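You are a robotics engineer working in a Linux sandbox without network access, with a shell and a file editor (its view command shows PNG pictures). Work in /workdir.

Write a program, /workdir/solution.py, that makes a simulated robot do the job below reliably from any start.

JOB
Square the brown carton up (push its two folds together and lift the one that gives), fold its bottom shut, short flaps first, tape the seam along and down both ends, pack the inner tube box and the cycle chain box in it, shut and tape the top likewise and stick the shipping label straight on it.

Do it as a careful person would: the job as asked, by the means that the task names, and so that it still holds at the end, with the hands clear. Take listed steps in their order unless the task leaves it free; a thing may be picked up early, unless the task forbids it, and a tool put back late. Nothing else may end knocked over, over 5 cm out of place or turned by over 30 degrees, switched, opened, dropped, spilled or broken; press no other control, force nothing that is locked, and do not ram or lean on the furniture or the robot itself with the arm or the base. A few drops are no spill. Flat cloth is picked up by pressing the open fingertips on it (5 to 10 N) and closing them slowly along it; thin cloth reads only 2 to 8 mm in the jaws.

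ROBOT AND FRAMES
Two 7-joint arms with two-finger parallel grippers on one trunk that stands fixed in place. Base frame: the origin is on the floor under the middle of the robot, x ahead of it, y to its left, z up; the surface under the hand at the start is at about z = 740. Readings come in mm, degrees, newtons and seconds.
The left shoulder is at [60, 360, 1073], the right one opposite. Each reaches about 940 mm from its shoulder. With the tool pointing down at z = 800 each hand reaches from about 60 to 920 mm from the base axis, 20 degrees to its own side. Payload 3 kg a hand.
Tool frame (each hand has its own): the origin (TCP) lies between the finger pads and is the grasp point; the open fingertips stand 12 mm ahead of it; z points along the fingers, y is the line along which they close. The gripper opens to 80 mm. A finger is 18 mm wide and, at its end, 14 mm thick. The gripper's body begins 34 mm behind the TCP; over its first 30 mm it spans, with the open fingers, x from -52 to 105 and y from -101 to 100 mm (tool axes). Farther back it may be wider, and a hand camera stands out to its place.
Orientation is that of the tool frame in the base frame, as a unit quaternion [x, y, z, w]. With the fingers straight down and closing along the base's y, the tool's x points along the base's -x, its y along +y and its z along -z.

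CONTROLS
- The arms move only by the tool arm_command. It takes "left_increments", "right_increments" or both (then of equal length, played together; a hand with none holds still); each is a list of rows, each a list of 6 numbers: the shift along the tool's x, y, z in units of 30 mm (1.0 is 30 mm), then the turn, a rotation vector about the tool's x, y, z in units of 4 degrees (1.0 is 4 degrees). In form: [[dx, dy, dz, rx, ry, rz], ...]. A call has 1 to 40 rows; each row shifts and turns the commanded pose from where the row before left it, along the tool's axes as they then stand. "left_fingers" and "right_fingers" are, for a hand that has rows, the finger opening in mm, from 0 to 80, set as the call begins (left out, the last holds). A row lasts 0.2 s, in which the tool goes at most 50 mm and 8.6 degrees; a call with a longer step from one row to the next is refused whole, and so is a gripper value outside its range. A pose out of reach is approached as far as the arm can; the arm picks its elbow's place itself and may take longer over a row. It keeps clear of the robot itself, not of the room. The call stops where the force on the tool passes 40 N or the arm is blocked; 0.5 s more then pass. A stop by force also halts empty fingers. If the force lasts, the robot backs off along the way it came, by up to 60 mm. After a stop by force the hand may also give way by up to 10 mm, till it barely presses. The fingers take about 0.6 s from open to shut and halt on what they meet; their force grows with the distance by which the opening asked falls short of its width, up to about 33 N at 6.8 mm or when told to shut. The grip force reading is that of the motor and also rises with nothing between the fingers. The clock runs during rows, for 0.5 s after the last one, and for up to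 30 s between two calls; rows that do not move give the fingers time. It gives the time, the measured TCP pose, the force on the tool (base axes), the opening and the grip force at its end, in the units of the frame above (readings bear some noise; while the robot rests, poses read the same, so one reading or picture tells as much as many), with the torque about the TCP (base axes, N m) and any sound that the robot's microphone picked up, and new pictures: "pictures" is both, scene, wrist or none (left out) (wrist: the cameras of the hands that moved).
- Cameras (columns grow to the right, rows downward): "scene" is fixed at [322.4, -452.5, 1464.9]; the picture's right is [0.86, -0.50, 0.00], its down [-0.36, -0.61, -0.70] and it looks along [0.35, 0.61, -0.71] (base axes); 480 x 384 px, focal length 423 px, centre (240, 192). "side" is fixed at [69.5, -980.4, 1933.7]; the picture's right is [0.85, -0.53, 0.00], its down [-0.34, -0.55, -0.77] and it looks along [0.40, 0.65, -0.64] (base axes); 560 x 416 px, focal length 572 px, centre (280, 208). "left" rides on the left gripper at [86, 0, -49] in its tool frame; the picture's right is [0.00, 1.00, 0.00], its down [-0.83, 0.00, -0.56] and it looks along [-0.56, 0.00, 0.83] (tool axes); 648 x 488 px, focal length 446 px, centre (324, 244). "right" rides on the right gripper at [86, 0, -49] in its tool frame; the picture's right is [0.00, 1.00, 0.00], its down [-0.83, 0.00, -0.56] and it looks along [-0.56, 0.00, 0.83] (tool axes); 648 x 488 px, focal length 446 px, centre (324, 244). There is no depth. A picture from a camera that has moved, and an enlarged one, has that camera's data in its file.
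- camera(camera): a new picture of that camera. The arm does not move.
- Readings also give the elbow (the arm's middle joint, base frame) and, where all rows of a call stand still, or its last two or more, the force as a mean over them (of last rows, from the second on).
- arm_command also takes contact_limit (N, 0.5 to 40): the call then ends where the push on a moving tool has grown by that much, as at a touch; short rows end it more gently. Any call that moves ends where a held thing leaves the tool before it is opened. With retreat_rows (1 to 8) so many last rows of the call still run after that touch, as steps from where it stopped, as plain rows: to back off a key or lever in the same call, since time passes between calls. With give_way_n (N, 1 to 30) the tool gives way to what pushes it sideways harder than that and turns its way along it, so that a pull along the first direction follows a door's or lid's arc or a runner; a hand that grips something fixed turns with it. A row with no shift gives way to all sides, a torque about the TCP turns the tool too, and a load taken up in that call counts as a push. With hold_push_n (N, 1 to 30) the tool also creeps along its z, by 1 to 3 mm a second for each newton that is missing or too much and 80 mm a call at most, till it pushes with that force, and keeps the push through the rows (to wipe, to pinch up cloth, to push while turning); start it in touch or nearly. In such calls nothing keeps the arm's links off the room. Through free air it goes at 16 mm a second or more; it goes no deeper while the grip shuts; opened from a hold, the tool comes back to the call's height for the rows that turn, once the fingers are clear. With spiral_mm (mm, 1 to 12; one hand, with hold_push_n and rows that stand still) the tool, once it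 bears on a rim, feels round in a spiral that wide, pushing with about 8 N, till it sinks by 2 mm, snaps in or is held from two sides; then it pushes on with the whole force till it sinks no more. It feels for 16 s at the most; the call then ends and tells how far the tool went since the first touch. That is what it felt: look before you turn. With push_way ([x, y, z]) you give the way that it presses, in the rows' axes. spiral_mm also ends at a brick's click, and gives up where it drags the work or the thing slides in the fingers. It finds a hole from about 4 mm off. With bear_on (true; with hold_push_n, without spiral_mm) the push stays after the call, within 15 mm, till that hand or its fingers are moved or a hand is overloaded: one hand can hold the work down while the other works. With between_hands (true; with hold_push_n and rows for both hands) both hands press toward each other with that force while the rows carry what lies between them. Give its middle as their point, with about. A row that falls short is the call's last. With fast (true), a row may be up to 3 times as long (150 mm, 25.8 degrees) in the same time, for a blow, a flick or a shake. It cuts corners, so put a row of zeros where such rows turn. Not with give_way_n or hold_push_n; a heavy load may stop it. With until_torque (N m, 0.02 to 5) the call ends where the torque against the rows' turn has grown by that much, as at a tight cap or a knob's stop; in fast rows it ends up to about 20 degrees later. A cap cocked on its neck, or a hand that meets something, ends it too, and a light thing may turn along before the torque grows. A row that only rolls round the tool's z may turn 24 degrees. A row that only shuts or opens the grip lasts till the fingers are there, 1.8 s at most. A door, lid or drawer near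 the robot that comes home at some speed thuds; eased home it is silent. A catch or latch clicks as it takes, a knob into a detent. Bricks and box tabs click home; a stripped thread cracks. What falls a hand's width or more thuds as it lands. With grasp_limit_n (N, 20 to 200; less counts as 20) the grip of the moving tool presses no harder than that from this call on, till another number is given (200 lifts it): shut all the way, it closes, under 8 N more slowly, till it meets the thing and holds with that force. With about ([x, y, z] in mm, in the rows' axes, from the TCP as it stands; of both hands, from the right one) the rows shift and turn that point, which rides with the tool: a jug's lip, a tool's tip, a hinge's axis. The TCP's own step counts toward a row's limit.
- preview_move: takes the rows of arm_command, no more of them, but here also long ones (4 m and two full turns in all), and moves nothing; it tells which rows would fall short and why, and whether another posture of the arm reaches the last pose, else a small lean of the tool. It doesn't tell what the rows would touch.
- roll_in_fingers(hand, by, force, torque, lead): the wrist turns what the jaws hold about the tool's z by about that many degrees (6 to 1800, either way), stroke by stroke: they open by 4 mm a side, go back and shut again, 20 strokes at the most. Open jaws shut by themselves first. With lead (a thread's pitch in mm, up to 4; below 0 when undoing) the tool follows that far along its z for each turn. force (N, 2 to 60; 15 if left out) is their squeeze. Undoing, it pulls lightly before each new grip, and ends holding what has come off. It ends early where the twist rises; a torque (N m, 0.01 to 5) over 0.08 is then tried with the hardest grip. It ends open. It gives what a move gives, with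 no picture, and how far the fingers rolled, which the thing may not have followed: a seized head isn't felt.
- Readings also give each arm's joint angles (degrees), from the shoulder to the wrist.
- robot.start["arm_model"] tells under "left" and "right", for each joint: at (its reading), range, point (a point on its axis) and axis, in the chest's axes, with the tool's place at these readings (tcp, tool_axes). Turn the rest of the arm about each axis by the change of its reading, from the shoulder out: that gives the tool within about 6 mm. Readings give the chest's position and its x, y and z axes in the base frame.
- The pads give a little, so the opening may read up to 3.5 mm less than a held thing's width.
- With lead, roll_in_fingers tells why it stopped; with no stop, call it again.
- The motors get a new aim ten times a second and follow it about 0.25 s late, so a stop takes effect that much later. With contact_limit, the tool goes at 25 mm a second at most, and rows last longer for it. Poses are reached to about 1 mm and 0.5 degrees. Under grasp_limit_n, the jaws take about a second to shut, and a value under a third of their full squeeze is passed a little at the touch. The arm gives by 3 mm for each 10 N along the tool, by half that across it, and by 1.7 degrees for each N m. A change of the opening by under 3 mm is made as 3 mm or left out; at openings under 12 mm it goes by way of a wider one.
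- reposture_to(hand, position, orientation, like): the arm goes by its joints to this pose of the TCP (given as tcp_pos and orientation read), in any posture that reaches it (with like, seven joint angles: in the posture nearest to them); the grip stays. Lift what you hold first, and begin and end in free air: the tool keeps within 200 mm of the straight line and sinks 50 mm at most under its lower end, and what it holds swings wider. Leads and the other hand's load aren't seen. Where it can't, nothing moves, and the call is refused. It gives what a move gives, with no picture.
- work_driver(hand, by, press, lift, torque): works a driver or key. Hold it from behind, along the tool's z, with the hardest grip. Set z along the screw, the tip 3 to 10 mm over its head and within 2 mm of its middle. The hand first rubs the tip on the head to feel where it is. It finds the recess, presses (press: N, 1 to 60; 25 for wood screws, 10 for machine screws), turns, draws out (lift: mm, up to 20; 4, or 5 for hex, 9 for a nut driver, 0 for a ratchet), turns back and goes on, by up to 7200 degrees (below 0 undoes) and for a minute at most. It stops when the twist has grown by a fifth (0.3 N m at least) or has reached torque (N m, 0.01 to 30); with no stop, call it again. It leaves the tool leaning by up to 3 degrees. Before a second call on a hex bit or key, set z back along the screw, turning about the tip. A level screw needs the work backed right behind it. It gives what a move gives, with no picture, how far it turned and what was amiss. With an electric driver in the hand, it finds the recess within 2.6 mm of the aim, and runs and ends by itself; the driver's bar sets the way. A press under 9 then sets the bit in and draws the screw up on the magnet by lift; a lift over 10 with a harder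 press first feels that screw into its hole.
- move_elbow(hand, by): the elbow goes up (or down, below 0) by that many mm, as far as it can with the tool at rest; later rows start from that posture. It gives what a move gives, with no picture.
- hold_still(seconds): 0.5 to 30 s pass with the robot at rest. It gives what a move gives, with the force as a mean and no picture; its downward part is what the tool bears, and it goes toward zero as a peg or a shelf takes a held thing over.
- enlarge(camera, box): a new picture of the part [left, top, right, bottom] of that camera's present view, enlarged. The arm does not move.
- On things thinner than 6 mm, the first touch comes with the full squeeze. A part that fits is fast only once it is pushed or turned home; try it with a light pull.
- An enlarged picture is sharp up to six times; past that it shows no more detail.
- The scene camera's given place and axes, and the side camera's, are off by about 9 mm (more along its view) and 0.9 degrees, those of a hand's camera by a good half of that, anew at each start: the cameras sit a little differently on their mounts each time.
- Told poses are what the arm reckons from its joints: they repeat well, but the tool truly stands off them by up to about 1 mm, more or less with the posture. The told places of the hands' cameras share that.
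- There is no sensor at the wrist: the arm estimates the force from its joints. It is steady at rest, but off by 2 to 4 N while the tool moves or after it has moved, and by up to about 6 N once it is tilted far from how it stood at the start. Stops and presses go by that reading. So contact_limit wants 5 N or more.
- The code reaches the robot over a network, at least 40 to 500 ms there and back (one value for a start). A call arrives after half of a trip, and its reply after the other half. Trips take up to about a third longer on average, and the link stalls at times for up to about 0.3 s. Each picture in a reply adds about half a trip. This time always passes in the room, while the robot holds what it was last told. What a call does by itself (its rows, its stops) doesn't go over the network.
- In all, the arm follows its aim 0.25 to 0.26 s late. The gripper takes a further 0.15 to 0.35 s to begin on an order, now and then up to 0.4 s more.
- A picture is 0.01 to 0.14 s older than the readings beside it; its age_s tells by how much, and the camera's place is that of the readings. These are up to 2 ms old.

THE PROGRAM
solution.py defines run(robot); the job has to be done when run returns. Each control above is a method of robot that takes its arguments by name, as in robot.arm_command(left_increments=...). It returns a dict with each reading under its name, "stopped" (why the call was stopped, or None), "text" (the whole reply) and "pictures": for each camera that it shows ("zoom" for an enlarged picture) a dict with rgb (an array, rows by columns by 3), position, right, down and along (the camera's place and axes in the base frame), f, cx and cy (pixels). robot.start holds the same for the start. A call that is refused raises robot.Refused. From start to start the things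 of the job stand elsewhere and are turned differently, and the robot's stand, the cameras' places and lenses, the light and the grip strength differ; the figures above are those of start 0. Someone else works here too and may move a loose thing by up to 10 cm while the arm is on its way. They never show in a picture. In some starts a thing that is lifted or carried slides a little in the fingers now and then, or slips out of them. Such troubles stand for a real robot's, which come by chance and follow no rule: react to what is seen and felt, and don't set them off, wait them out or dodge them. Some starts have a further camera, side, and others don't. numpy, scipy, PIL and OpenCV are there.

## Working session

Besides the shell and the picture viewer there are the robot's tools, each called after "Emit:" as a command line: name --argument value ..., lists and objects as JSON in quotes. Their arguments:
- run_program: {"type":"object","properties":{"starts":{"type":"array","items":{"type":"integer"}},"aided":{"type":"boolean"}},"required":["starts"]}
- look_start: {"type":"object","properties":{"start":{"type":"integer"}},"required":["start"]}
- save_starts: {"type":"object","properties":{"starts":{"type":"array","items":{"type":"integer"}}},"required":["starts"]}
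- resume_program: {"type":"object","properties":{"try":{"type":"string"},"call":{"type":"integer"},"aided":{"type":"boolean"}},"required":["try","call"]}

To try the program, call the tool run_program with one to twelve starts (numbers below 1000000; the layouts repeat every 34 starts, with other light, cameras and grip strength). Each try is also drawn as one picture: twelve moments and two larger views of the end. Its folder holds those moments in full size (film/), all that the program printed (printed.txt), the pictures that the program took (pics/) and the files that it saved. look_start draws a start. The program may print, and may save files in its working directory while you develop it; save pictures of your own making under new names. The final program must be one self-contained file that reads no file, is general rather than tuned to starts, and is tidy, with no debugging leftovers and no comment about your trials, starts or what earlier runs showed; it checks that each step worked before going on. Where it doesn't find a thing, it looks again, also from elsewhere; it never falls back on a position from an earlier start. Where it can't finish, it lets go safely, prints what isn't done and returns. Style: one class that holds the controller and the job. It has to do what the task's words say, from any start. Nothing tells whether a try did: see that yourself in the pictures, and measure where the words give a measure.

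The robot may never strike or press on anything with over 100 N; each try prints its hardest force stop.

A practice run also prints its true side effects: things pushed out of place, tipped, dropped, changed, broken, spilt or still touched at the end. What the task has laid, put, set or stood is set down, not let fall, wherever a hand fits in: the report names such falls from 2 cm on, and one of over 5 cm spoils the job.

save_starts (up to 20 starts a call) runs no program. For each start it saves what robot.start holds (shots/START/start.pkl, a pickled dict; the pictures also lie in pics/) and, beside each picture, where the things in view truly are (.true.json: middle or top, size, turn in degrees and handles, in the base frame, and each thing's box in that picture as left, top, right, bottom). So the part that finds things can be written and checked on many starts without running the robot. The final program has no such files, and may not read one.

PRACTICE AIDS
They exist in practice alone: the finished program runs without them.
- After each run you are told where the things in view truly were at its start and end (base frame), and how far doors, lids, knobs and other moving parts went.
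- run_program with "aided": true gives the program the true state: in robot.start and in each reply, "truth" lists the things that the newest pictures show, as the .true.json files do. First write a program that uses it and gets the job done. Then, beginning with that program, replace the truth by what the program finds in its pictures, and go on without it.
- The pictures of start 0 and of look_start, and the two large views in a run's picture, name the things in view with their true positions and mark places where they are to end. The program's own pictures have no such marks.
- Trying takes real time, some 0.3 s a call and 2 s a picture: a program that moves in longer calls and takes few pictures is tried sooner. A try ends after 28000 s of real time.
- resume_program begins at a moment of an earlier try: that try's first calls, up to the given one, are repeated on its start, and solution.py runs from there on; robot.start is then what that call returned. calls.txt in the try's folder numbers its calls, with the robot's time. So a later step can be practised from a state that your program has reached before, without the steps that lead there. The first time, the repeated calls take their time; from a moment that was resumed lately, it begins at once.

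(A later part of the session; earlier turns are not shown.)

```bash
cd /workdir && cat src/1_head.py src/2_arm.py
```

```text
"""Make up a carton, pack two boxes in it, tape it shut and label it, with two arms.

Lengths are in mm, angles in degrees, forces in N. A pose is a 4 x 4 matrix. A script is a list
of steps, and a step holds way points for one hand or both and how to run through them. The
same script is first rated on a model of the arms and the room and then played on the robot.
"""
import collections
import functools
import itertools

import cv2
import numpy as np
from numpy.lib.stride_tricks import sliding_window_view
from scipy.sparse.csgraph import dijkstra
from scipy.spatial.transform import Rotation

X, Y, Z = np.eye(3)
HANDS = ("left", "right")
OTHER = {"left": "right", "right": "left"}
TABLE = 740.0

FLAT = 370.3                     # the flat carton from fold to fold
UPTURNED, UPRIGHT = 163.0, 89.0  # the short flaps' creases over the table, either way up
SQUEEZE = 12.0                   # the force with which both hands carry the carton
NO_BALLS = np.zeros((0, 4))
HOLDS = [(25, 10), (25, 0), (70, 25)]
FOLDS = [(hand, side * X) for hand in HANDS for side in (1, -1)]

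# Balls (x, y, z, radius) that fill a hand, in its tool frame: wrist, body, motor, camera.
HAND_BALLS = np.array(
    [[0, 0, -245, 50], [0, 0, -190, 50], [0, 0, -140, 46]]
    + [[0, y, z, 21] for y in (-81, -42, 0, 42, 81) for z in (-55, -88)]
    + [[-33, 0, -64, 21], [52, 0, -90, 20], [92, 0, -64, 20]], float)
ARM_RADII = np.array([85, 75, 65, 62, 64, 64, 60, 58, 42, 42, 54, 54, 55], float)
WRIST = slice(6, 13)             # the balls of the forearm and the wrist


def vec(*numbers):
    return np.array(numbers, float)


def norm(v):
    return np.linalg.norm(v, axis=-1)


def unit(v):
    return v / np.maximum(norm(v), 1e-9)[..., None]


def sind(a):
    return np.sin(np.radians(a))


def cosd(a):
    return np.cos(np.radians(a))


def wrap(a, period=360.0):
    return (a + period / 2) % period - period / 2


def shift(v):
    pose = np.eye(4)
    pose[:3, 3] = v
    return pose


def spin(axis, degrees, about=np.zeros(3)):
    pose = np.eye(4)
    pose[:3, :3] = Rotation.from_rotvec(unit(axis) * np.radians(degrees)).as_matrix()
    pose[:3, 3] = about - pose[:3, :3] @ about
    return pose


def frame(at, z, x):
    z = unit(z)
    x = unit(x - z * (z @ x))
    pose = shift(at)
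    pose[:3, :3] = np.column_stack([x, np.cross(z, x), z])
    return pose


def frame_of(numbers):
    """The pose for a shift and a rotation vector."""
    pose = shift(numbers[:3])
    pose[:3, :3] = Rotation.from_rotvec(numbers[3:], degrees=True).as_matrix()
    return pose


def place(x, y, yaw, z=TABLE):
    return shift(vec(x, y, z)) @ spin(Z, yaw)


def heading(pose):
    return np.degrees(np.arctan2(pose[1, 0], pose[0, 0]))


def lean(at, way, degrees):
    """A hand leaning from straight down toward `way`, with its camera on the upper side."""
    way = unit(way)
    return frame(at, way * sind(degrees) - Z * cosd(degrees), way * cosd(degrees) + Z * sind(degrees))


def by_tip(pose):
    """The hand moved so that the lower edge of its fingertips is where its grasp point was."""
    return pose @ shift(vec(7, 0, -11))


def pressing_at(at, way, degrees):
    """A hand leaning toward `way`, or away from it, whose fingertips touch a level top at that point."""
    return lean(at, way, degrees) @ shift(-(12.6 + abs(degrees) / 8) * Z)


def finger_balls(width):
    return np.array([[0, side * (width / 2 + out), z, radius]
                     for side in (1, -1) for out, z, radius in ((7, 3, 10), (12, -20, 14))])


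def corners(low, high):
    return np.array(list(itertools.product(*zip(low, high))), float)


def outline_points(half):
    """Points along a rectangle about the origin in the plane z = 0."""
    ring = corners(-vec(*half), half)[[0, 1, 3, 2, 0]]
    points = np.concatenate([np.linspace(a, b, 14, endpoint=False) for a, b in zip(ring, ring[1:])])
    return np.column_stack([points, np.zeros(len(points))])


def distance(one, two):
    """How far two poses are apart, a degree counting as 3 mm."""
    turn = np.arccos(np.clip((np.sum(one[:3, :3] * two[:3, :3]) - 1) / 2, -1, 1))
    return norm(one[:3, 3] - two[:3, 3]) + 3 * np.degrees(turn)


def between(start, end, part):
    """The pose that part of the way from one pose to another."""
    pose = shift(start[:3, 3] + part * (end[:3, 3] - start[:3, 3]))
    turn = Rotation.from_matrix(end[:3, :3] @ start[:3, :3].T).as_rotvec()
    pose[:3, :3] = Rotation.from_rotvec(part * turn).as_matrix() @ start[:3, :3]
    return pose


def inverse(pose):
    return np.linalg.inv(pose)


def carried(pose, points):
    return points @ np.swapaxes(pose[..., :3, :3], -1, -2) + pose[..., None, :3, 3].reshape(
        pose.shape[:-2] + (1,) * (np.ndim(points) > 1) + (3,))


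def block(pose, low, high):
    """The six planes (outward normal, offset) of a box given in the frame `pose`."""
    normals = np.vstack([pose[:3, :3].T, -pose[:3, :3].T])
    return np.column_stack([normals, normals @ pose[:3, 3] + np.r_[high, -np.array(low, float)]])


def dense(way, step, turn):
    """Fill in way points (point, hand, 4, 4) so that no hand's step or turn is too large."""
    before, after = way[:-1], way[1:]
    turns = np.swapaxes(before[..., :3, :3], -1, -2) @ after[..., :3, :3]
    turns = Rotation.from_matrix(turns.reshape(-1, 3, 3)).as_rotvec().reshape(turns.shape[:-1])
    shifts = after[..., :3, 3] - before[..., :3, 3]
    counts = np.maximum(norm(shifts) / step, np.degrees(norm(turns)) / turn).max(1)
    counts = np.maximum(1, np.ceil(counts)).astype(int)
    leg = np.repeat(np.arange(len(counts)), counts)
    part = np.concatenate([np.arange(1, n + 1) / n for n in counts])[:, None, None]
    out = before[leg]
    out[..., :3, 3] += shifts[leg] * part
    out[..., :3, :3] = out[..., :3, :3] @ Rotation.from_rotvec(
        (turns[leg] * part).reshape(-1, 3)).as_matrix().reshape(out[..., :3, :3].shape)
    return np.concatenate([way[:1], out])


def side_by_side(step, now):
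    """The way points of a step for all hands in `now`; a hand with fewer waits at its last."""
    ways = [[pose] + list(step.get(hand, ())) for hand, pose in now.items()]
    length = max(2, *map(len, ways))
    return np.stack([way + way[-1:] * (length - len(way)) for way in ways], 1)


def placed(pose, script):
    return [{key: [pose @ p for p in value] if key in HANDS else value
             for key, value in step.items()} for step in script]


def timeline(script):
    """Each hand's poses all through a script, coarsely spaced and in step with each other."""
    now = {hand: next(step[hand][0] for step in script if hand in step)
           for hand in HANDS if any(hand in step for step in script)}
    way = [np.stack(list(now.values()))[None]]
    for step in script:
        way.append(side_by_side(step, now)[1:])
        now = dict(zip(now, way[-1][-1]))
    way = dense(np.concatenate(way), 60, 12)
    travelled = np.cumsum(np.r_[0, np.maximum(
        norm(np.diff(way[..., :3, 3], axis=0)) / 30,
        np.abs(np.diff(way[..., :3, :3], axis=0)).max((-1, -2)) / 0.1).max(1)])
    keep = np.r_[True, np.diff(np.floor(travelled)) > 0]
    keep[-1] = True
    return dict(zip(now, np.swapaxes(way[keep], 0, 1)))


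class CartonPacker:
    """The controller of both arms and the job."""

    def __init__(self, robot):
        self.robot = robot
        self.reading = robot.start
        self.arms = {hand: self.arm_model(robot.start, hand) for hand in HANDS}
        self.aim = {hand: self.tool(hand) for hand in HANDS}
        self.asked = dict.fromkeys(HANDS, 80.0)          # the openings last asked for
        self.strength = 20.0                             # the grip force, as far as it has shown
        self.load = dict.fromkeys(HANDS, NO_BALLS)
        self.busy = set()                                # hands that have to stay where they are
        self.mounts = dict.fromkeys(HANDS, np.eye(4))    # how each camera sits off its told place
        self.table_colour = {}
        self.room = {"table": np.array([[0, 0, 1, TABLE]])}
        self.edge = None                                 # the table's front edge, as a plane
        self.bench = None                                # the middle of the place to work at
        self.looks = dict(LOOKS)
        self.at = {}                                     # the things' poses
        self.things = {}                                 # their convex solids
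        self.doubted = np.eye(4)
        self.attitude, self.under, self.shear, self.flaps = "on its side", 0, 2.0, np.zeros(4)
        self.to_pack = list(GOODS)
        self.tape_laid = self.taped = self.labelled = False
        self.tries = 0                                   # at the present step
        self.gun_place = None                            # where the gun is to go back to
        self.label_grip = self.label_spot = None         # how the label is held, and where it was laid
        self.random = np.random.RandomState(0)

    # ------------------------------------------------------------------ readings and moves

    def tool(self, hand):
        pose = shift(self.reading[hand + "_tcp_pos"])
        pose[:3, :3] = Rotation.from_quat(self.reading[hand + "_orientation"]).as_matrix()
        return pose

    def joints(self, hand):
        return np.array(self.reading[hand + "_joint angles"], float)

    def opening(self, hand):
        return self.reading[hand + "_opening"]

    def note(self, reply):
        self.reading = reply
        self.strength = max(self.strength, *(reply[hand + "_finger_force"] - 1 for hand in HANDS))
        if reply["stopped"]:
            self.aim = {hand: self.tool(hand) for hand in HANDS}
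            for hand in HANDS:
                if "(%s hand): the held thing left" % hand in reply["stopped"]:
                    self.asked[hand] = max(self.asked[hand], 12)
                    self.busy = self.busy - {hand}
        return reply["stopped"]

    def move(self, step=30.0, turn=6.0, fingers=None, rest=0, touch=None, squeeze=None, grip=None, **ways):
        """Run through way points, `step` mm and `turn` degrees a row at the most.

        With `touch` the move may end at a push of that force. With `squeeze` both hands press
        toward each other. `grip` is the fingers' force from now on."""
        fingers = fingers or {}
        self.asked.update(fingers)
        hands = [hand for hand in HANDS if hand in ways or hand in fingers]
        way = dense(side_by_side(ways, {hand: self.aim[hand] for hand in hands}), step, turn)
        way = np.concatenate([way] + [way[-1:]] * rest)
        for first in range(0, len(way) - 1, 40):
            part = way[first:first + 41]
            order = {hand + "_fingers": float(width) for hand, width in fingers.items()}
            if touch:
                order["contact_limit"] = float(touch)
            if grip:
                order["grasp_limit_n"] = float(grip)
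            if squeeze:
                order.update(hold_push_n=float(squeeze), between_hands=True)
            for i, hand in enumerate(hands):
                rows = inverse(part[:-1, i]) @ part[1:, i]
                turns = Rotation.from_matrix(rows[:, :3, :3]).as_rotvec(degrees=True)
                order[hand + "_increments"] = np.hstack([rows[:, :3, 3] / 30, turns / 4]).tolist()
                self.aim[hand] = part[-1, i]
            stopped = self.note(self.robot.arm_command(**order))
            if stopped and touch and "as was asked" in stopped:
                return
            if stopped or "out of reach" in self.reading["text"]:
                self.aim.update({hand: self.tool(hand) for hand in hands})
                raise RuntimeError("a move fell short: %s" % (stopped or "out of reach"))

    def holds(self, hand):
        return self.asked[hand] == 0 and self.opening(hand) > 1.2

    def push(self, hand, force, way, before):
        """Nudge a hand along `way` till it pushes with `force` more than in the reading `before`, or
        till its jaws give; returns the shift. A push across the gun is told best by its leverage."""
        lever = np.cross(self.tool(hand)[:3, :3] @ carried(inverse(GUN_GRASP), ROLLER), way) / 1000
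        gauge, scale, stiffness = "_contact_force", way, 2.2
        if self.load[hand] is GUN_BALLS and abs(way[2]) < 0.5:
            gauge, scale, stiffness = "_ft_torque", lever / (lever @ lever), 1.0
        start, gone = self.aim[hand], 0.0
        for _ in range(6):
            missing = force - np.subtract(before[hand + gauge], self.reading[hand + gauge]) @ scale
            pried = self.holds(hand) and self.opening(hand) > before[hand + "_opening"] + 0.25
            if abs(missing) < 1.3 + force / 10 or (missing > 0 and (pried or gone >= 14)):
                break
            gone += np.clip(missing / stiffness, -4, 4)
            self.move(step=4, **{hand: [shift(gone * way) @ start]})
        return shift(gone * way)

    def play(self, script):
        """Run a script. A step with "push" ends at that force, and the hand's later steps are
        shifted to suit. A step with "holds" has to leave something in that hand."""
        offsets = dict.fromkeys(HANDS, np.eye(4))
        try:
            for step in script:
                step = {key: [offsets[key] @ pose for pose in value] if key in HANDS else value
                        for key, value in step.items()}
                force, holder = step.pop("push", None), step.pop("holds", None)
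                hand = "left" if "left" in step else "right"
                start, before = self.aim[hand], self.reading
                self.move(**step)
                if force:
                    way = unit((self.aim[hand] - start)[:3, 3])
                    offsets[hand] = self.push(hand, force, way, before) @ offsets[hand]
                if holder and not self.holds(holder):
                    raise RuntimeError("the %s hand is empty" % holder)
        except RuntimeError:
            self.back_off([hand for hand in HANDS if any(hand in step for step in script)])
            raise

    def back_off(self, hands):
        """After a mishap, set down what the hands hold (but for gun and label) and draw them clear."""
        moves = []
        for hand in hands:
            if not self.holds(hand):
                self.load[hand] = NO_BALLS
            elif self.load[hand] is NO_BALLS and hand not in self.busy:
                moves += [(hand, -200 * Z, {}), (hand, 0 * Z, {hand: min(self.opening(hand) + 14, 80)})]
        for hand in hands:
            back = 0 if self.load[hand] is GUN_BALLS or hand in self.busy else 45
            moves.append((hand, 15 * Z - back * self.tool(hand)[:3, 2], {hand: max(self.asked[hand], 12)} if back else {}))
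        for hand, way, fingers in moves + [(hand, 90 * Z, {}) for hand in hands]:
            try:
                self.move(step=8, touch=None if way[2] >= 0 else 8, fingers=fingers, rest=3 * bool(fingers),
                          **{hand: [shift(way) @ self.tool(hand)]})
            except RuntimeError as trouble:
< truncated lines 346-372 >
... turn = arm["points"][0], arm["axes"][0], turns[:, 0]
        for j in range(1, 7):
            points[:, j] = points[:, j - 1] + turn @ (arm["points"][j] - arm["points"][j - 1])
            axes[:, j] = turn @ arm["axes"][j]
            turn = turn @ turns[:, j]
        tool = np.tile(np.eye(4), (len(q), 1, 1))
        tool[:, :3, :3] = turn @ arm["tool"][:3, :3]
        tool[:, :3, 3] = points[:, 6] + turn @ (arm["tool"][:3, 3] - arm["points"][6])
        return tool, points, axes

    def solve(self, hand, target, q, rounds):
        """Least joint moves toward `target`, as the controller makes them, and what is left."""
        arm = self.arms[hand]
        for i in range(rounds + 1):
            tool, points, axes = self.forward(hand, q)
            off = target[..., :3, :3] @ np.swapaxes(tool[:, :3, :3], 1, 2)
            turn = (off - np.swapaxes(off, 1, 2))[:, [2, 0, 1], [1, 2, 0]] / 2
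            turn = unit(turn) * np.arctan2(norm(turn), (np.einsum("nii->n", off) - 1) / 2)[:, None]
            miss = np.hstack([(target[..., :3, 3] - tool[:, :3, 3]) / 300, turn])
            if i == rounds:
                return q, norm(miss) * 300
            jacobian = np.concatenate([np.cross(axes, tool[:, None, :3, 3] - points) / 300, axes], 2)
            change = (jacobian @ np.linalg.solve(
                np.swapaxes(jacobian, 1, 2) @ jacobian + 1e-3 * np.eye(6), miss[..., None]))[..., 0]
            change /= np.maximum(1, 2 * np.abs(change).max(1))[:, None]
            q = np.clip(q + np.degrees(change), arm["low"], arm["high"])

    def hand_balls(self, hand):
        return np.vstack([HAND_BALLS, self.load[hand]])

    def balls(self, hand, q):
        """Centres and radii of balls that fill the arm (first) and the hand with its load."""
        tool, points, axes = self.forward(hand, q)
        shoulder, upper, elbow, wrist = (points[:, j] for j in (1, 2, 3, 5))
        fore = wrist - axes[:, 4] * np.sum((wrist - elbow) * axes[:, 4], 1)[:, None]
        fork = 0.35 * fore + 0.65 * wrist
        arm = [shoulder, shoulder - 150 * Z, 0.55 * shoulder + 0.45 * upper, 0.2 * shoulder + 0.8 * upper,
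               elbow + 50 * axes[:, 3], elbow - 50 * axes[:, 3], 0.72 * fore + 0.28 * wrist,
               0.5 * (fore + wrist), fork + 60 * axes[:, 5], fork - 60 * axes[:, 5],
               wrist + 72 * axes[:, 5], wrist - 72 * axes[:, 5], wrist]
        held = self.hand_balls(hand)
        return np.concatenate([np.stack(arm, 1), carried(tool, held[:, :3])], 1), np.r_[ARM_RADII, held[:, 3]]

    @staticmethod
    def gap(centres, radii, solids):
        """How far balls keep from convex solids, over the last axis of balls."""
        gaps = np.full(centres.shape[:-2], 200.0)
        for planes in solids:
            outside = (centres @ planes[:, :3].T - planes[:, 3]).max(-1)
            gaps = np.minimum(gaps, (outside - radii).min(-1))
        return gaps

    @staticmethod
    def apart(one, two):
        """The gaps between all balls of one set and all of another."""
        squares = (np.sum(one[0] ** 2, -1)[..., None] + np.sum(two[0] ** 2, -1)[..., None, :]
                   - 2 * one[0] @ np.swapaxes(two[0], -1, -2))
        return np.sqrt(np.maximum(squares, 0)) - one[1][:, None] - two[1]

    def own_gap(self, centres, radii):
        """The gap of an arm to the room, and of its hand to its own links."""
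        links = len(ARM_RADII)
        own = self.apart((centres[..., :8, :], radii[:8]), (centres[..., links + 3:, :], radii[links + 3:]))
        return np.minimum(self.gap(centres[..., 2:links, :], radii[2:links], self.room.values()),
                          own.min((-1, -2)) + 15)

    def solids(self, ignore=()):
        return ([planes for name, planes in self.room.items() if name not in ignore]
                + [planes for name, solids in self.things.items() if name not in ignore for planes in solids])

    # ------------------------------------------------------------------ planning

    def follow(self, hand, ways, q, solids, avoid):
        """The joint path along each way from a posture at its start, and the path's least margin."""
        arm, path, score = self.arms[hand], [], np.full(len(q), 20.0)
        for k in range(ways.shape[1]):
            before = q
            q, miss = self.solve(hand, ways[:, k], q, 3)
            centres, radii = self.balls(hand, q)
            gap = np.minimum.reduce([self.own_gap(centres, radii), self.apart((centres, radii), avoid).min((1, 2)),
                                     self.gap(centres[:, WRIST], radii[WRIST], solids)])
            score = np.minimum.reduce([
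                score, np.minimum(q - arm["low"], arm["high"] - q).min(1), q[:, 3] - 35, gap / 2,
                (45 - np.abs(q - before).max(1)) / 1.5, 30 - 10 * miss])
            path.append(q)
        return np.stack(path, 1), score

    def postures(self, hand, ways, width, ignore, avoid):
        """For each way, the best few joint paths along it, as (score, path), the best first."""
        held, solids, length = self.hand_balls(hand), self.solids(ignore), max(map(len, ways))
        ways = np.array([np.concatenate([w] + [w[-1:]] * (length - len(w))) for w in ways])
        tips, worked_on = finger_balls(width), ("table", "carton") if self.taped else ("table",)
        room = np.minimum(
            self.gap(carried(ways, held[:, :3]), held[:, 3], solids),
            self.gap(carried(ways, tips[:, :3]), tips[:, 3], self.solids((*ignore, *worked_on))) + 5).min(1) / 2
        free, usable = hand not in self.busy, np.flatnonzero(room > -6)
        seeds = [self.joints(hand), *self.arms[hand]["seeds"][:free * max(15, 500 // max(len(usable), 1))]]
        starts, found = list(itertools.product(usable, seeds)), [[] for _ in ways]
        for _ in range(1 + free):
            if not starts:
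                break
            index, q = map(np.array, zip(*starts))
            q, miss = self.solve(hand, ways[index, 0], q, 24)
            index = index[miss < 1]
            paths, scores = self.follow(hand, ways[index], q[miss < 1], solids, avoid)
            scores = np.minimum(scores, room[index])
            awkward = (norm(paths[:, 0] - self.joints(hand)) / 100
                       + np.maximum(0, np.abs(paths[:, 0, [0, 2]]) - 85).sum(1) / 15)
            for i, score, path in zip(index, scores - awkward * np.clip(scores / 12, 0.1, 1), paths):
                found[i].append((score, path))
            found = list(map(self.best_few, found))
            starts = [(i, path[0] + 18 * self.random.randn(7)) for i, paths in enumerate(found)
                      for score, path in paths[:2] * 4 if -30 < score and paths[0][0] < min(room[i] - 2, 12)]
        return found

    @staticmethod
    def best_few(paths):
        kept = []
        for score, path in sorted(paths, key=lambda entry: -entry[0]):
            if len(kept) < 5 and all(np.abs(path[0] - other[0]).max() > 12 for _, other in kept):
                kept.append((score, path))
        return kept

    def rate(self, scripts, ignore=(), avoid=None):
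        """For each script a score (above 0: it can be played) and the hands' joint paths."""
        lines = [timeline(script) for script in scripts]
        found = [{} for _ in lines]
        for hand in HANDS:
            users = [i for i, line in enumerate(lines) if hand in line]
            if not users:
                continue
            keep_off = avoid or (self.arms[OTHER[hand]]["points"][:1], vec(170))
            if OTHER[hand] in self.busy and OTHER[hand] not in lines[users[0]]:
                keep_off = self.standing(OTHER[hand])
            widths = [step["fingers"][hand] for step in scripts[users[0]] if hand in step.get("fingers", ())]
            ways = [lines[i][hand] for i in users]
            for i, paths in zip(users, self.postures(
                    hand, ways, max(widths, default=self.opening(hand)), ignore, keep_off)):
                found[i][hand] = [(score, path[:len(lines[i][hand])]) for score, path in paths]
        return [self.best_pair(paths) for paths in found]

    def best_pair(self, paths):
        best, links = (-99.0, None), len(ARM_RADII) + 3
        for choice in itertools.product(*paths.values()):
            score = min(s for s, _ in choice) + 0.02 * sum(s for s, _ in choice)
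            chosen = {hand: path for hand, (_, path) in zip(paths, choice)}
            if len(chosen) == 2 and score > max(best[0], -10):
                gaps = self.apart(*(self.balls(hand, path) for hand, path in chosen.items()))
                gaps[:, links:, links:] += 25
                score = min(score, gaps.min() / 2 + 0.05 * score)
            if score > best[0]:
                best = score, chosen
        return best

    def standing(self, hand):
        centres, radii = self.balls(hand, self.joints(hand)[None])
        return centres[0], radii

    def prepare(self, what, scripts, costs=0.0, ignore=()):
        """Choose among scripts, bring the hands to the start of the best and return its number."""
        for attempt in range(2):
            rated = self.rate(scripts, ignore)
            scores = np.array([score for score, _ in rated])
            order = [i for i in np.argsort(costs - scores + 1000 * (scores < 0)) if scores[i] > -2]
            for i in order[:4]:
                if self.bring(rated[i][1]):
                    return i
            if not order or attempt:
                raise RuntimeError("the arms find no way to " + what)
            for hand in sorted(set(HANDS) - self.busy):
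                self.park(hand)

    def bring(self, paths):
        """Bring hands to the first postures of their paths, and an idle arm out of their way."""
        for hand, path in paths.items():
            idle = OTHER[hand]
            if idle not in paths and idle not in self.busy:
                centres, radii = self.balls(hand, path)
                swept = centres.reshape(-1, 3), np.tile(radii, len(path))
                if self.apart(swept, self.standing(idle)).min() < 40:
                    self.park(idle, swept)
        waiting = {hand: path[0] for hand, path in paths.items()}
        for attempt in range(3):
            for hand in list(waiting) * 2:
                if hand in waiting and self.travel(hand, waiting[hand]):
                    del waiting[hand]
            if not waiting:
                return True
            blocker = OTHER[list(waiting)[attempt % len(waiting)]]
            if blocker not in self.busy and attempt < 2:
                self.park(blocker)
                if blocker in paths:
                    waiting[blocker] = paths[blocker][0]
        return False

    def park(self, hand, avoid=None):
        """Put a hand high up on its own side."""
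        side = 1 if hand == "left" else -1
        spots = list(itertools.product((280, 420), (150, 300, 450, 600), (1120, 1270)))
        rated = self.rate([[{hand: [lean(vec(x, side * y, z), -X, 0)]}] for x, y, z in spots], avoid=avoid)
        order = np.argsort([-score - (min(y, 450) + z - x) / 100 for (score, _), (x, y, z) in zip(rated, spots)])
        return any(rated[i][0] > 0 and self.travel(hand, rated[i][1][hand][0]) for i in order[:5])

    def route(self, hand, goal):
        """Postures to go through by straight joint moves, clear of everything; None if none."""
        arm, start = self.arms[hand], self.joints(hand)
        solids, other = self.solids(), self.standing(OTHER[hand])
        held = np.vstack([self.hand_balls(hand), finger_balls(self.opening(hand))])

        def gaps(q):
            centres, radii = self.balls(hand, q)
            ends = carried(self.forward(hand, q)[0], held[:, :3])
            return np.column_stack([
                self.own_gap(centres, radii), self.gap(centres[:, WRIST], radii[WRIST], solids),
                self.gap(ends, held[:, 3], solids), self.apart((centres, radii), other).min((1, 2))])

        at_start, at_goal = gaps(np.array([start, goal]))

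        def clear(q):
            need = np.minimum(at_start + 0.3 * np.abs(q - start).max(1)[:, None],
                              at_goal + 0.3 * np.abs(q - goal).max(1)[:, None])
            return (gaps(q) > np.minimum(need - 4, 25)).all(1)

        def free(a, b):
            return clear(np.linspace(a, b, int(np.abs(b - a).max() / 2.5) + 2)).all()

        if at_goal[3] < -3:
            return None
        if free(start, goal):
            return [start, goal]
        ends = np.array([start, goal])
        raised = [self.solve(hand, shift(up * Z) @ self.forward(hand, ends)[0], ends, 8)[0] for up in (70, 150, 260)]
        line = np.linspace(*raised[-1], 300)
        stops = np.vstack([*raised, line[::30], line + self.random.randn(300, 7) * self.random.uniform(5, 40, (300, 1))])
        stops = np.clip(stops, arm["low"] + 6, arm["high"] - 6)
        stops = np.vstack([ends, stops[clear(stops)]])
        lengths, checked = norm(stops[:, None] - stops) + 15, set()
        for _ in range(500):
            before, chain = dijkstra(lengths, indices=1, return_predecessors=True)[1], [0]
            while before[chain[-1]] >= 0:
                chain.append(before[chain[-1]])
            if chain[-1] != 1:
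                break
            for i, j in zip(chain, chain[1:]):
                if (i, j) not in checked and not free(stops[i], stops[j]):
                    lengths[i, j] = lengths[j, i] = 0
                    break
                checked.add((i, j))
            else:
                return list(stops[chain])
        return None

    def travel(self, hand, goal):
        """Go to a posture through free air; False if there is no way."""
        if np.abs(goal - self.joints(hand)).max() < 0.3:
            return True
        stops = self.route(hand, goal)
        if stops is None:
            return False
        legs = list(zip(stops, stops[1:]))
        # Long legs are run fast, which would turn the gun in a weak grip.
        longest = 50 if self.load[hand] is GUN_BALLS and self.strength < 31 else np.inf
        while legs:
            a, b = legs.pop(0)
            tools = self.forward(hand, np.linspace(a, b, 9))[0]
            line = tools[:, :3, 3]
            if (norm(line - np.linspace(line[0], line[-1], 9)).max() > 90 or np.abs(b - a).max() > 100
                    or line[:, 2].min() < min(line[0, 2], line[-1, 2]) - 25 or norm(line[-1] - line[0]) > longest):
                legs[:0] = [(a, (a + b) / 2), ((a + b) / 2, b)]
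                continue
            try:
                stopped = self.note(self.robot.reposture_to(
                    hand=hand, position=line[-1].tolist(), like=b.tolist(),
                    orientation=Rotation.from_matrix(tools[-1, :3, :3]).as_quat().tolist()))
            except self.robot.Refused:
                return False
            self.aim[hand] = self.tool(hand)
            if stopped:
                raise RuntimeError("a move through the air was stopped: " + stopped)
        return True
```

```bash
cd /workdir && cat src/4_script.py
```

```text
    # ------------------------------------------------------------------ scripts
    # The flat carton's frame lies on the table at the fold that stays down, with x toward the
    # fold that gives. The standing carton's frame lies on the table under its middle, with y
    # along its seam; its rim frame is the same at the height of the short flaps' creases.

    def sliding(self, way, spots, slant):
        """Press fingers on spots along the flat carton's middle and take it along."""
        def hand_at(hand, pose, up):
            at = carried(pose, vec(spots[hand], 0, up + np.interp(spots[hand], [0, 150], [9, 12.4])))
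            if len(spots) == 1:
                return frame(at + 12.6 * Z, -Z, -pose[:3, 1] * np.sign(pose[0, 1]))
            if not slant:
                return frame(at + 12.6 * Z, -Z, pose[:3, 0] * (spots[hand] - spots[OTHER[hand]]))
            return shift(2 * Z) @ by_tip(lean(at, (at - self.arms[hand]["points"][0]) * vec(1, 1, 0), slant))

        def press(poses, up, **how):
            return dict(how, **{hand: [hand_at(hand, pose, up) for pose in poses] for hand in spots})

        height = max(110, 70 + 150 * sind(self.shear))
        return [press(way[:1], height, fingers=dict.fromkeys(spots, 80 if len(spots) == 1 else 0)),
                press(way[:1], 14, step=15), press(way[:1], -6, step=4), press(way[1:], -6, step=10, turn=3),
                press(way[-1:], height, step=15)]

    @staticmethod
    def squaring(shear):
        """Push the folds together, lift the one that gives and bend the tube well past square."""
        def pair(angle):
            squeeze = np.interp(angle, [8, 20, 35, 50, 70], [11, 6, 2, 1, 3])
            open_by, tipped = min(angle, 98), max(0, angle - 98)
            fold = vec(FLAT - 150 * cosd(open_by) - 220 * cosd(tipped), 0, 14.5 + 220 * sind(tipped))
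            pusher = spin(Y, -max(0, open_by - 80)) @ frame(np.zeros(3), -Z, -X)
            if angle <= 51:
                at = fold + X * (squeeze - 9.5)
            else:
                at = (fold + X * (70 * cosd(open_by) + squeeze) + Z * (70 * (sind(open_by) - sind(51)) + 45)
                      - carried(pusher, vec(-52, 0, -45)))
            up = Z * np.interp(angle, [50, 70], [0, 3])
            lifter = vec(FLAT + 9.5 + 2 * sind(open_by) - squeeze, 0, 14.5 + 146 * sind(open_by))
            return shift(at + up) @ pusher, frame(lifter + up, -Z, X)

        def both(angles, step=8, rest=0):
            return dict(zip(HANDS, zip(*map(pair, np.maximum(angles, first)))), step=step, rest=rest)

        first = np.clip(shear - 6, 0, 50)
        left, right = pair(first)
        last_left, last_right = pair(85)
        return [
            dict(left=[shift(vec(-21, 0, h)) @ left for h in (110, 25)], fingers=dict(left=40, right=40),
                 right=[shift(vec(21, 0, h)) @ right for h in (110, 25)], step=15),
            dict(left=[shift(-21 * X) @ left, left], right=[shift(21 * X) @ right, right], step=5),
            both([3, 6, 9, 12, 16, 20]),
            both(range(25, 95, 5)), both([95, 98], step=5), both([101, 104], step=5),
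            both(range(110, 140, 5), rest=25),
            both(range(130, 80, -5)),
            dict(left=[shift(vec(-40, 0, 20)) @ last_left, shift(vec(-60, 0, 220)) @ last_left], step=15,
                 right=[shift(50 * X) @ last_right, shift(vec(50, 0, 130)) @ last_right])]

    @staticmethod
    def swing(start, end, pivot, outline, lift):
        """Poses of a carton on its way from one rest to another, its outline `lift` over the table."""
        poses = [shift(lift * Z) @ start]
        for part in np.linspace(0, 1, 10)[1:]:
            pose = between(start @ shift(pivot), end @ shift(pivot), part) @ shift(-pivot)
            poses.append(shift(Z * (TABLE + lift - carried(pose, outline)[:, 2].min())) @ pose)
        return poses

    def standing_up(self, hand, lying, standing, grasp, outline):
        """Pinch a long flap of the carton, swing it upright and set it down."""
        way = self.swing(lying, standing, grasp[:3, 3], outline, 60)
        back = grasp @ shift(-60 * Z)
        return [
            {hand: [lying @ back], "fingers": {hand: 60}},
            {hand: [lying @ grasp], "step": 10},
            {"fingers": {hand: 0}, "rest": 5, "holds": hand},
            {hand: [pose @ grasp for pose in way] + [shift(30 * Z) @ standing @ grasp], "step": 20, "turn": 4},
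            {hand: [shift(-4 * Z) @ standing @ grasp], "step": 5, "touch": 8},
            {"fingers": {hand: 40}, "rest": 4},
            {hand: [standing @ back], "step": 15}]

    @staticmethod
    def short_flaps():
        """Push both short flaps in with spread fingers and hold them bent past flat."""
        def both(*points, **how):
            return dict(how, **{hand: [by_tip(lean(vec(0, side * (112 - inward), up), -side * Y, 62))
                                       for inward, up in points] for hand, side in zip(HANDS, (1, -1))})

        return [both((-35, 115), fingers=dict(left=60, right=60)), both((-35, 50), step=15),
                both((-8, 50), (4, 50), (16, 48), (25, 40), (25, 0), (24, -12), step=6, rest=40),
                both((24, 30), (0, 60), (-35, 120), step=15)]

    @staticmethod
    def long_flaps(folder, first, angles=(0, 0)):
        """One hand rolls each long flap over by its end; the other keeps down what is folded."""
        helper, end = OTHER[folder], Y if folder == "left" else -Y
        one, two = (int(angle) for angle in angles[::int(first[0])])

        def pinch(side, angle, back=0):
            flap = Z * cosd(angle) - side * sind(angle)
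            at = side * 77 + end * 97 + flap * 61 + Z * (4 - min(2, angle / 5))
            return frame(at, -end * sind(70) - flap * cosd(70), flap) @ shift(-back * Z)

        def holding(up, away=0):
            return frame(-first * 47 - end * away + Z * (4 + up), -Z, -first)

        def pressing(angle, up=0, away=0):
            at = -end * (88 + away) + first * (77 - 45 * sind(angle)) + Z * (45 * cosd(angle) + 6 + up)
            return by_tip(lean(at, end, 60))

        def straddling(up, aside=0, away=0):
            return by_tip(lean(end * (88 + away) - first * aside + Z * (4 + up), -end, 55))

        def roll(side, start, stop):
            return [pinch(side, a) for a in np.linspace(start, stop, abs(stop - start) // 4 + 1)]

        return [
            {helper: [holding(130), holding(60)], folder: [pinch(first, one, 55)], "step": 20,
             "fingers": {helper: 80, folder: 40}},
            {helper: [holding(-3)], folder: [pinch(first, one)], "step": 8},
            {"fingers": {folder: 0}, "rest": 4, "holds": folder},
            {folder: roll(first, one, 40), "step": 6},
            {helper: [holding(120), holding(150, 100)], "step": 20},
            {folder: roll(first, 40, 68), "step": 6},
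            {helper: [pressing(68, 90, 20), pressing(68, 25)], "fingers": {helper: 0}},
            {helper: [pressing(68, 4)], "step": 6},
            {"fingers": {folder: 10}, "rest": 3},
            {folder: [pinch(first, 68, 50)], "step": 12},
            {helper: [pressing(80), pressing(90), pressing(90, -6)], "step": 10},
            {folder: [pinch(-first, two, 55), pinch(-first, two, 40)], "fingers": {folder: 40}},
            {folder: [pinch(-first, two)], "step": 8},
            {"fingers": {folder: 0}, "rest": 4, "holds": folder},
            {folder: roll(-first, two, 68), "step": 6, "rest": 20},
            {folder: roll(-first, 68, 40), "step": 6},
            {"fingers": {folder: 20}, "rest": 3},
            {folder: [pinch(-first, 40, 55)], "step": 12},
            {folder: [straddling(100, 10, 40), straddling(70, 10)], "fingers": {folder: 70}},
            {folder: [straddling(45, 10), straddling(25, 5), straddling(8), straddling(-3)], "step": 6},
            {helper: [pressing(90, 110, 30)], "step": 20, "rest": 30},
            {folder: [straddling(50), straddling(110, 0, 30)], "step": 10}]

    @staticmethod
    def squeezing(way, grips, outward, width):
        """Take the carton between both hands, carry it through the poses `way` and let go.

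        `grips` tells each hand's pose where it touches and `outward` the left hand's way off
        the carton, both in the carton's frame."""
        def both(poses, out, up=0, **how):
            return dict(how, **{hand: [shift(up * Z) @ pose @ shift(side * out * outward) @ grips[hand]
                                       for pose in poses] for hand, side in zip(HANDS, (1, -1))})

        clear = 18 + 14 * (abs(outward[1]) > 0.1)
        return [both(way[:1], clear, 100, fingers=dict(left=width, right=width)), both(way[:1], clear, step=15),
                both(way[:1], 0, step=4), both(way[:1], 0, rest=6, squeeze=SQUEEZE),
                both(way[1:-1], 0, step=12, turn=4, squeeze=SQUEEZE), both(way[-1:], 0, step=4, squeeze=SQUEEZE),
                both(way[-1:], clear + 6, step=5, fingers=dict.fromkeys(HANDS, width + 8)),
                both(way[-1:], clear + 6, 100, step=15)]

    def turning(self, start, end, rim, corner, slant):
        """Take two opposite corners of the carton between the fingers and put it down turned."""
        outward = unit(corner)
        at = corner * vec(76, 111, 0) - outward * 9.5
        grips = {hand: frame(side * at + (rim - 4) * Z, -Z, side * outward) for hand, side in zip(HANDS, (1, -1))}
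        grips["left"] = shift(-slant / 3 * Z) @ grips["left"] @ spin(X, -slant)
        way = [shift(12 * Z) @ between(start, end, part) for part in np.linspace(0, 1, 7)]
        return self.squeezing([start, *way, end], grips, unit(at), 36)

    def laying_down(self, start, spot, roll):
        """Lift the upturned carton by its long walls and lay it on an end wall, around `spot`."""
        end = spot @ shift(vec(0, 85, 111)) @ spin(X, 90)
        middle = vec(0, 8, 120)
        grips = {hand: spin(X, roll, middle) @ lean(middle + side * 91.5 * X, -side * X, 80)
                 for hand, side in zip(HANDS, (1, -1))}
        way = self.swing(start, end, middle, corners((-77, -112, 0), (77, 112, 169)), 15)
        return spot @ shift(-35.5 * Y), self.squeezing([start, *way, end], grips, X, 50)

    @staticmethod
    def gun_at(along, up, tilt):
        """The gun with its roller's centre there over the seam and its handle tilted back."""
        return shift(vec(0, along, up)) @ spin(X, tilt) @ frame(np.zeros(3), -X, -Z) @ shift(-ROLLER)

    def taping(self, hold_at, slant, tilt=22):
        """Roll tape up the first end, along the seam and down the other, in the top's frame. The
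        weaker the grip, the more the gun leans at that end, so that the wall does not pry it loose."""
        last = np.interp(self.strength, [23, 33], [-74, -58])

        def gun(*points, **how):
            return dict(how, right=[self.gun_at(*point) @ GUN_GRASP for point in points])

        def holder(*heights, **how):
            return dict(how, left=[lean(vec(0, hold_at, h), Y, -slant) @ shift(-12.6 * Z) for h in heights])

        def steadier(*heights, **how):
            return dict(how, left=[lean(vec(55 + max(0, h - 20), hold_at / 4, h), -X, 30) @ shift(-12 * Z) for h in heights])

        return [
            dict(holder(130, 65, fingers=dict(left=70)), **gun((-165, 90, tilt))),
            holder(-8, step=6, push=20),
            gun((-150, -42, tilt), step=15),
            gun((-119, -42, tilt), step=4, push=7),
            gun((-119, -8, tilt), step=4),
            gun((-129, 0, tilt), (-127, 22, tilt), (-104, 24, 10), step=6),
            gun((-104, 8, 10), step=4, push=11),
            gun((-70, 8, 10), step=5),
            dict(left=holder(90)["left"] + steadier(190)["left"], step=25),
            gun((-20, 9, -10), (40, 9, -30), (100, 9, -45), step=7),
            steadier(20, step=20),
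            steadier(-6, step=5, push=24),
            gun((108, 22, -47), (135, 22, last), (135, -8, last), step=6, turn=4),
            gun((118, -8, last), step=4, push=7),
            gun((118, -43, last), step=4),
            gun((116, -43, -50), step=4, turn=4),
            gun((116, -43, -35), step=4, turn=2),
            dict(gun((150, -45, -35), (150, 90, -35), step=12), **steadier(20, 130))]

    @staticmethod
    def packing(hand, grasp, release, width):
        """Take a box by its long sides, carry it over the flaps and let it go as low as the hand gets."""
        over = [shift(Z * (release[2, 3] + 105 - pose[2, 3])) @ pose for pose in (grasp, release)]
        return [
            {hand: [shift(110 * Z) @ grasp], "fingers": {hand: width + 18}},
            {hand: [grasp], "step": 10},
            {"fingers": {hand: 0}, "rest": 7, "grip": 20, "holds": hand},
            {hand: over, "step": 20, "holds": hand},
            {hand: [release], "step": 10, "holds": hand},
            {"fingers": {hand: width + 10}, "rest": 4, "grip": 200},
            {hand: over[1:], "step": 20}]

    @staticmethod
    def dragging(hand, start, end, slant):
        """Press the fingers on a box's top and draw it along the table."""
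        def at(pose, up, **how):
            return dict(how, **{hand: [pose @ pressing_at(up * Z, X, slant)]})

        return [at(start, 110, fingers={hand: 12}), at(start, 14, step=15), at(start, -3, step=4, push=9),
                at(end, -3, step=6), at(end, 110, step=15)]

    @staticmethod
    def peeling(hand, grip):
        """Pinch the end of the label that stands out of the feeder and draw it off, in its frame."""
        def go(*moves, **how):
            return dict(how, **{hand: [lean(vec(0, -55 - back, 78 + up), Y, 53) @ grip for back, up in moves]})

        return [go((30, 70), fingers={hand: 44}), go((30, 0), step=10), go((0, 0), step=5),
                dict(fingers={hand: 0}, rest=6), go((45, 6), (70, 40), step=6), go((70, 190), step=12)]

    @staticmethod
    def labelling(hand, grip):
        """Lay the hanging label down from its free end and draw the fingers off it, in its frame to be."""
        def go(*points, **how):
            return dict(how, **{hand: [lean(vec(0, 57 - back, 75 + up), Y, angle) @ grip for back, up, angle in points]})

        swing = [(108 * cosd(a) - (48 - a) / 20, 108 * sind(a), np.interp(a, [36, 48], [45, 50]))
                 for a in (48, 42, 36, 30, 24, 19, 14.5)]
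        return [go((72, 170, 53), step=12, turn=3), go((72, 90, 53), step=10), go(*swing, step=4),
                dict(fingers={hand: 16}, rest=5), go((125, 28, 45), step=4), go((160, 42, 45), step=6),
                go((170, 120, 45), step=15)]

    @staticmethod
    def pressing_label(hand, way, slant):
        """Press the label down with spread fingers, stretch by stretch, in its frame."""
        def at(along, up):
            return pressing_at(vec(0, along, 75 + up), way, slant)

        script = [{hand: [at(46, 110)], "fingers": {hand: 30}}]
        for along in (46, 23, 0, -23, -46):
            script += [{hand: [at(along, 14)], "step": 15}, {hand: [at(along, -5)], "step": 5, "push": 11},
                       {hand: [at(along, 14)], "step": 10}]
        return script + [{hand: [at(-46, 110)], "step": 20}]
```

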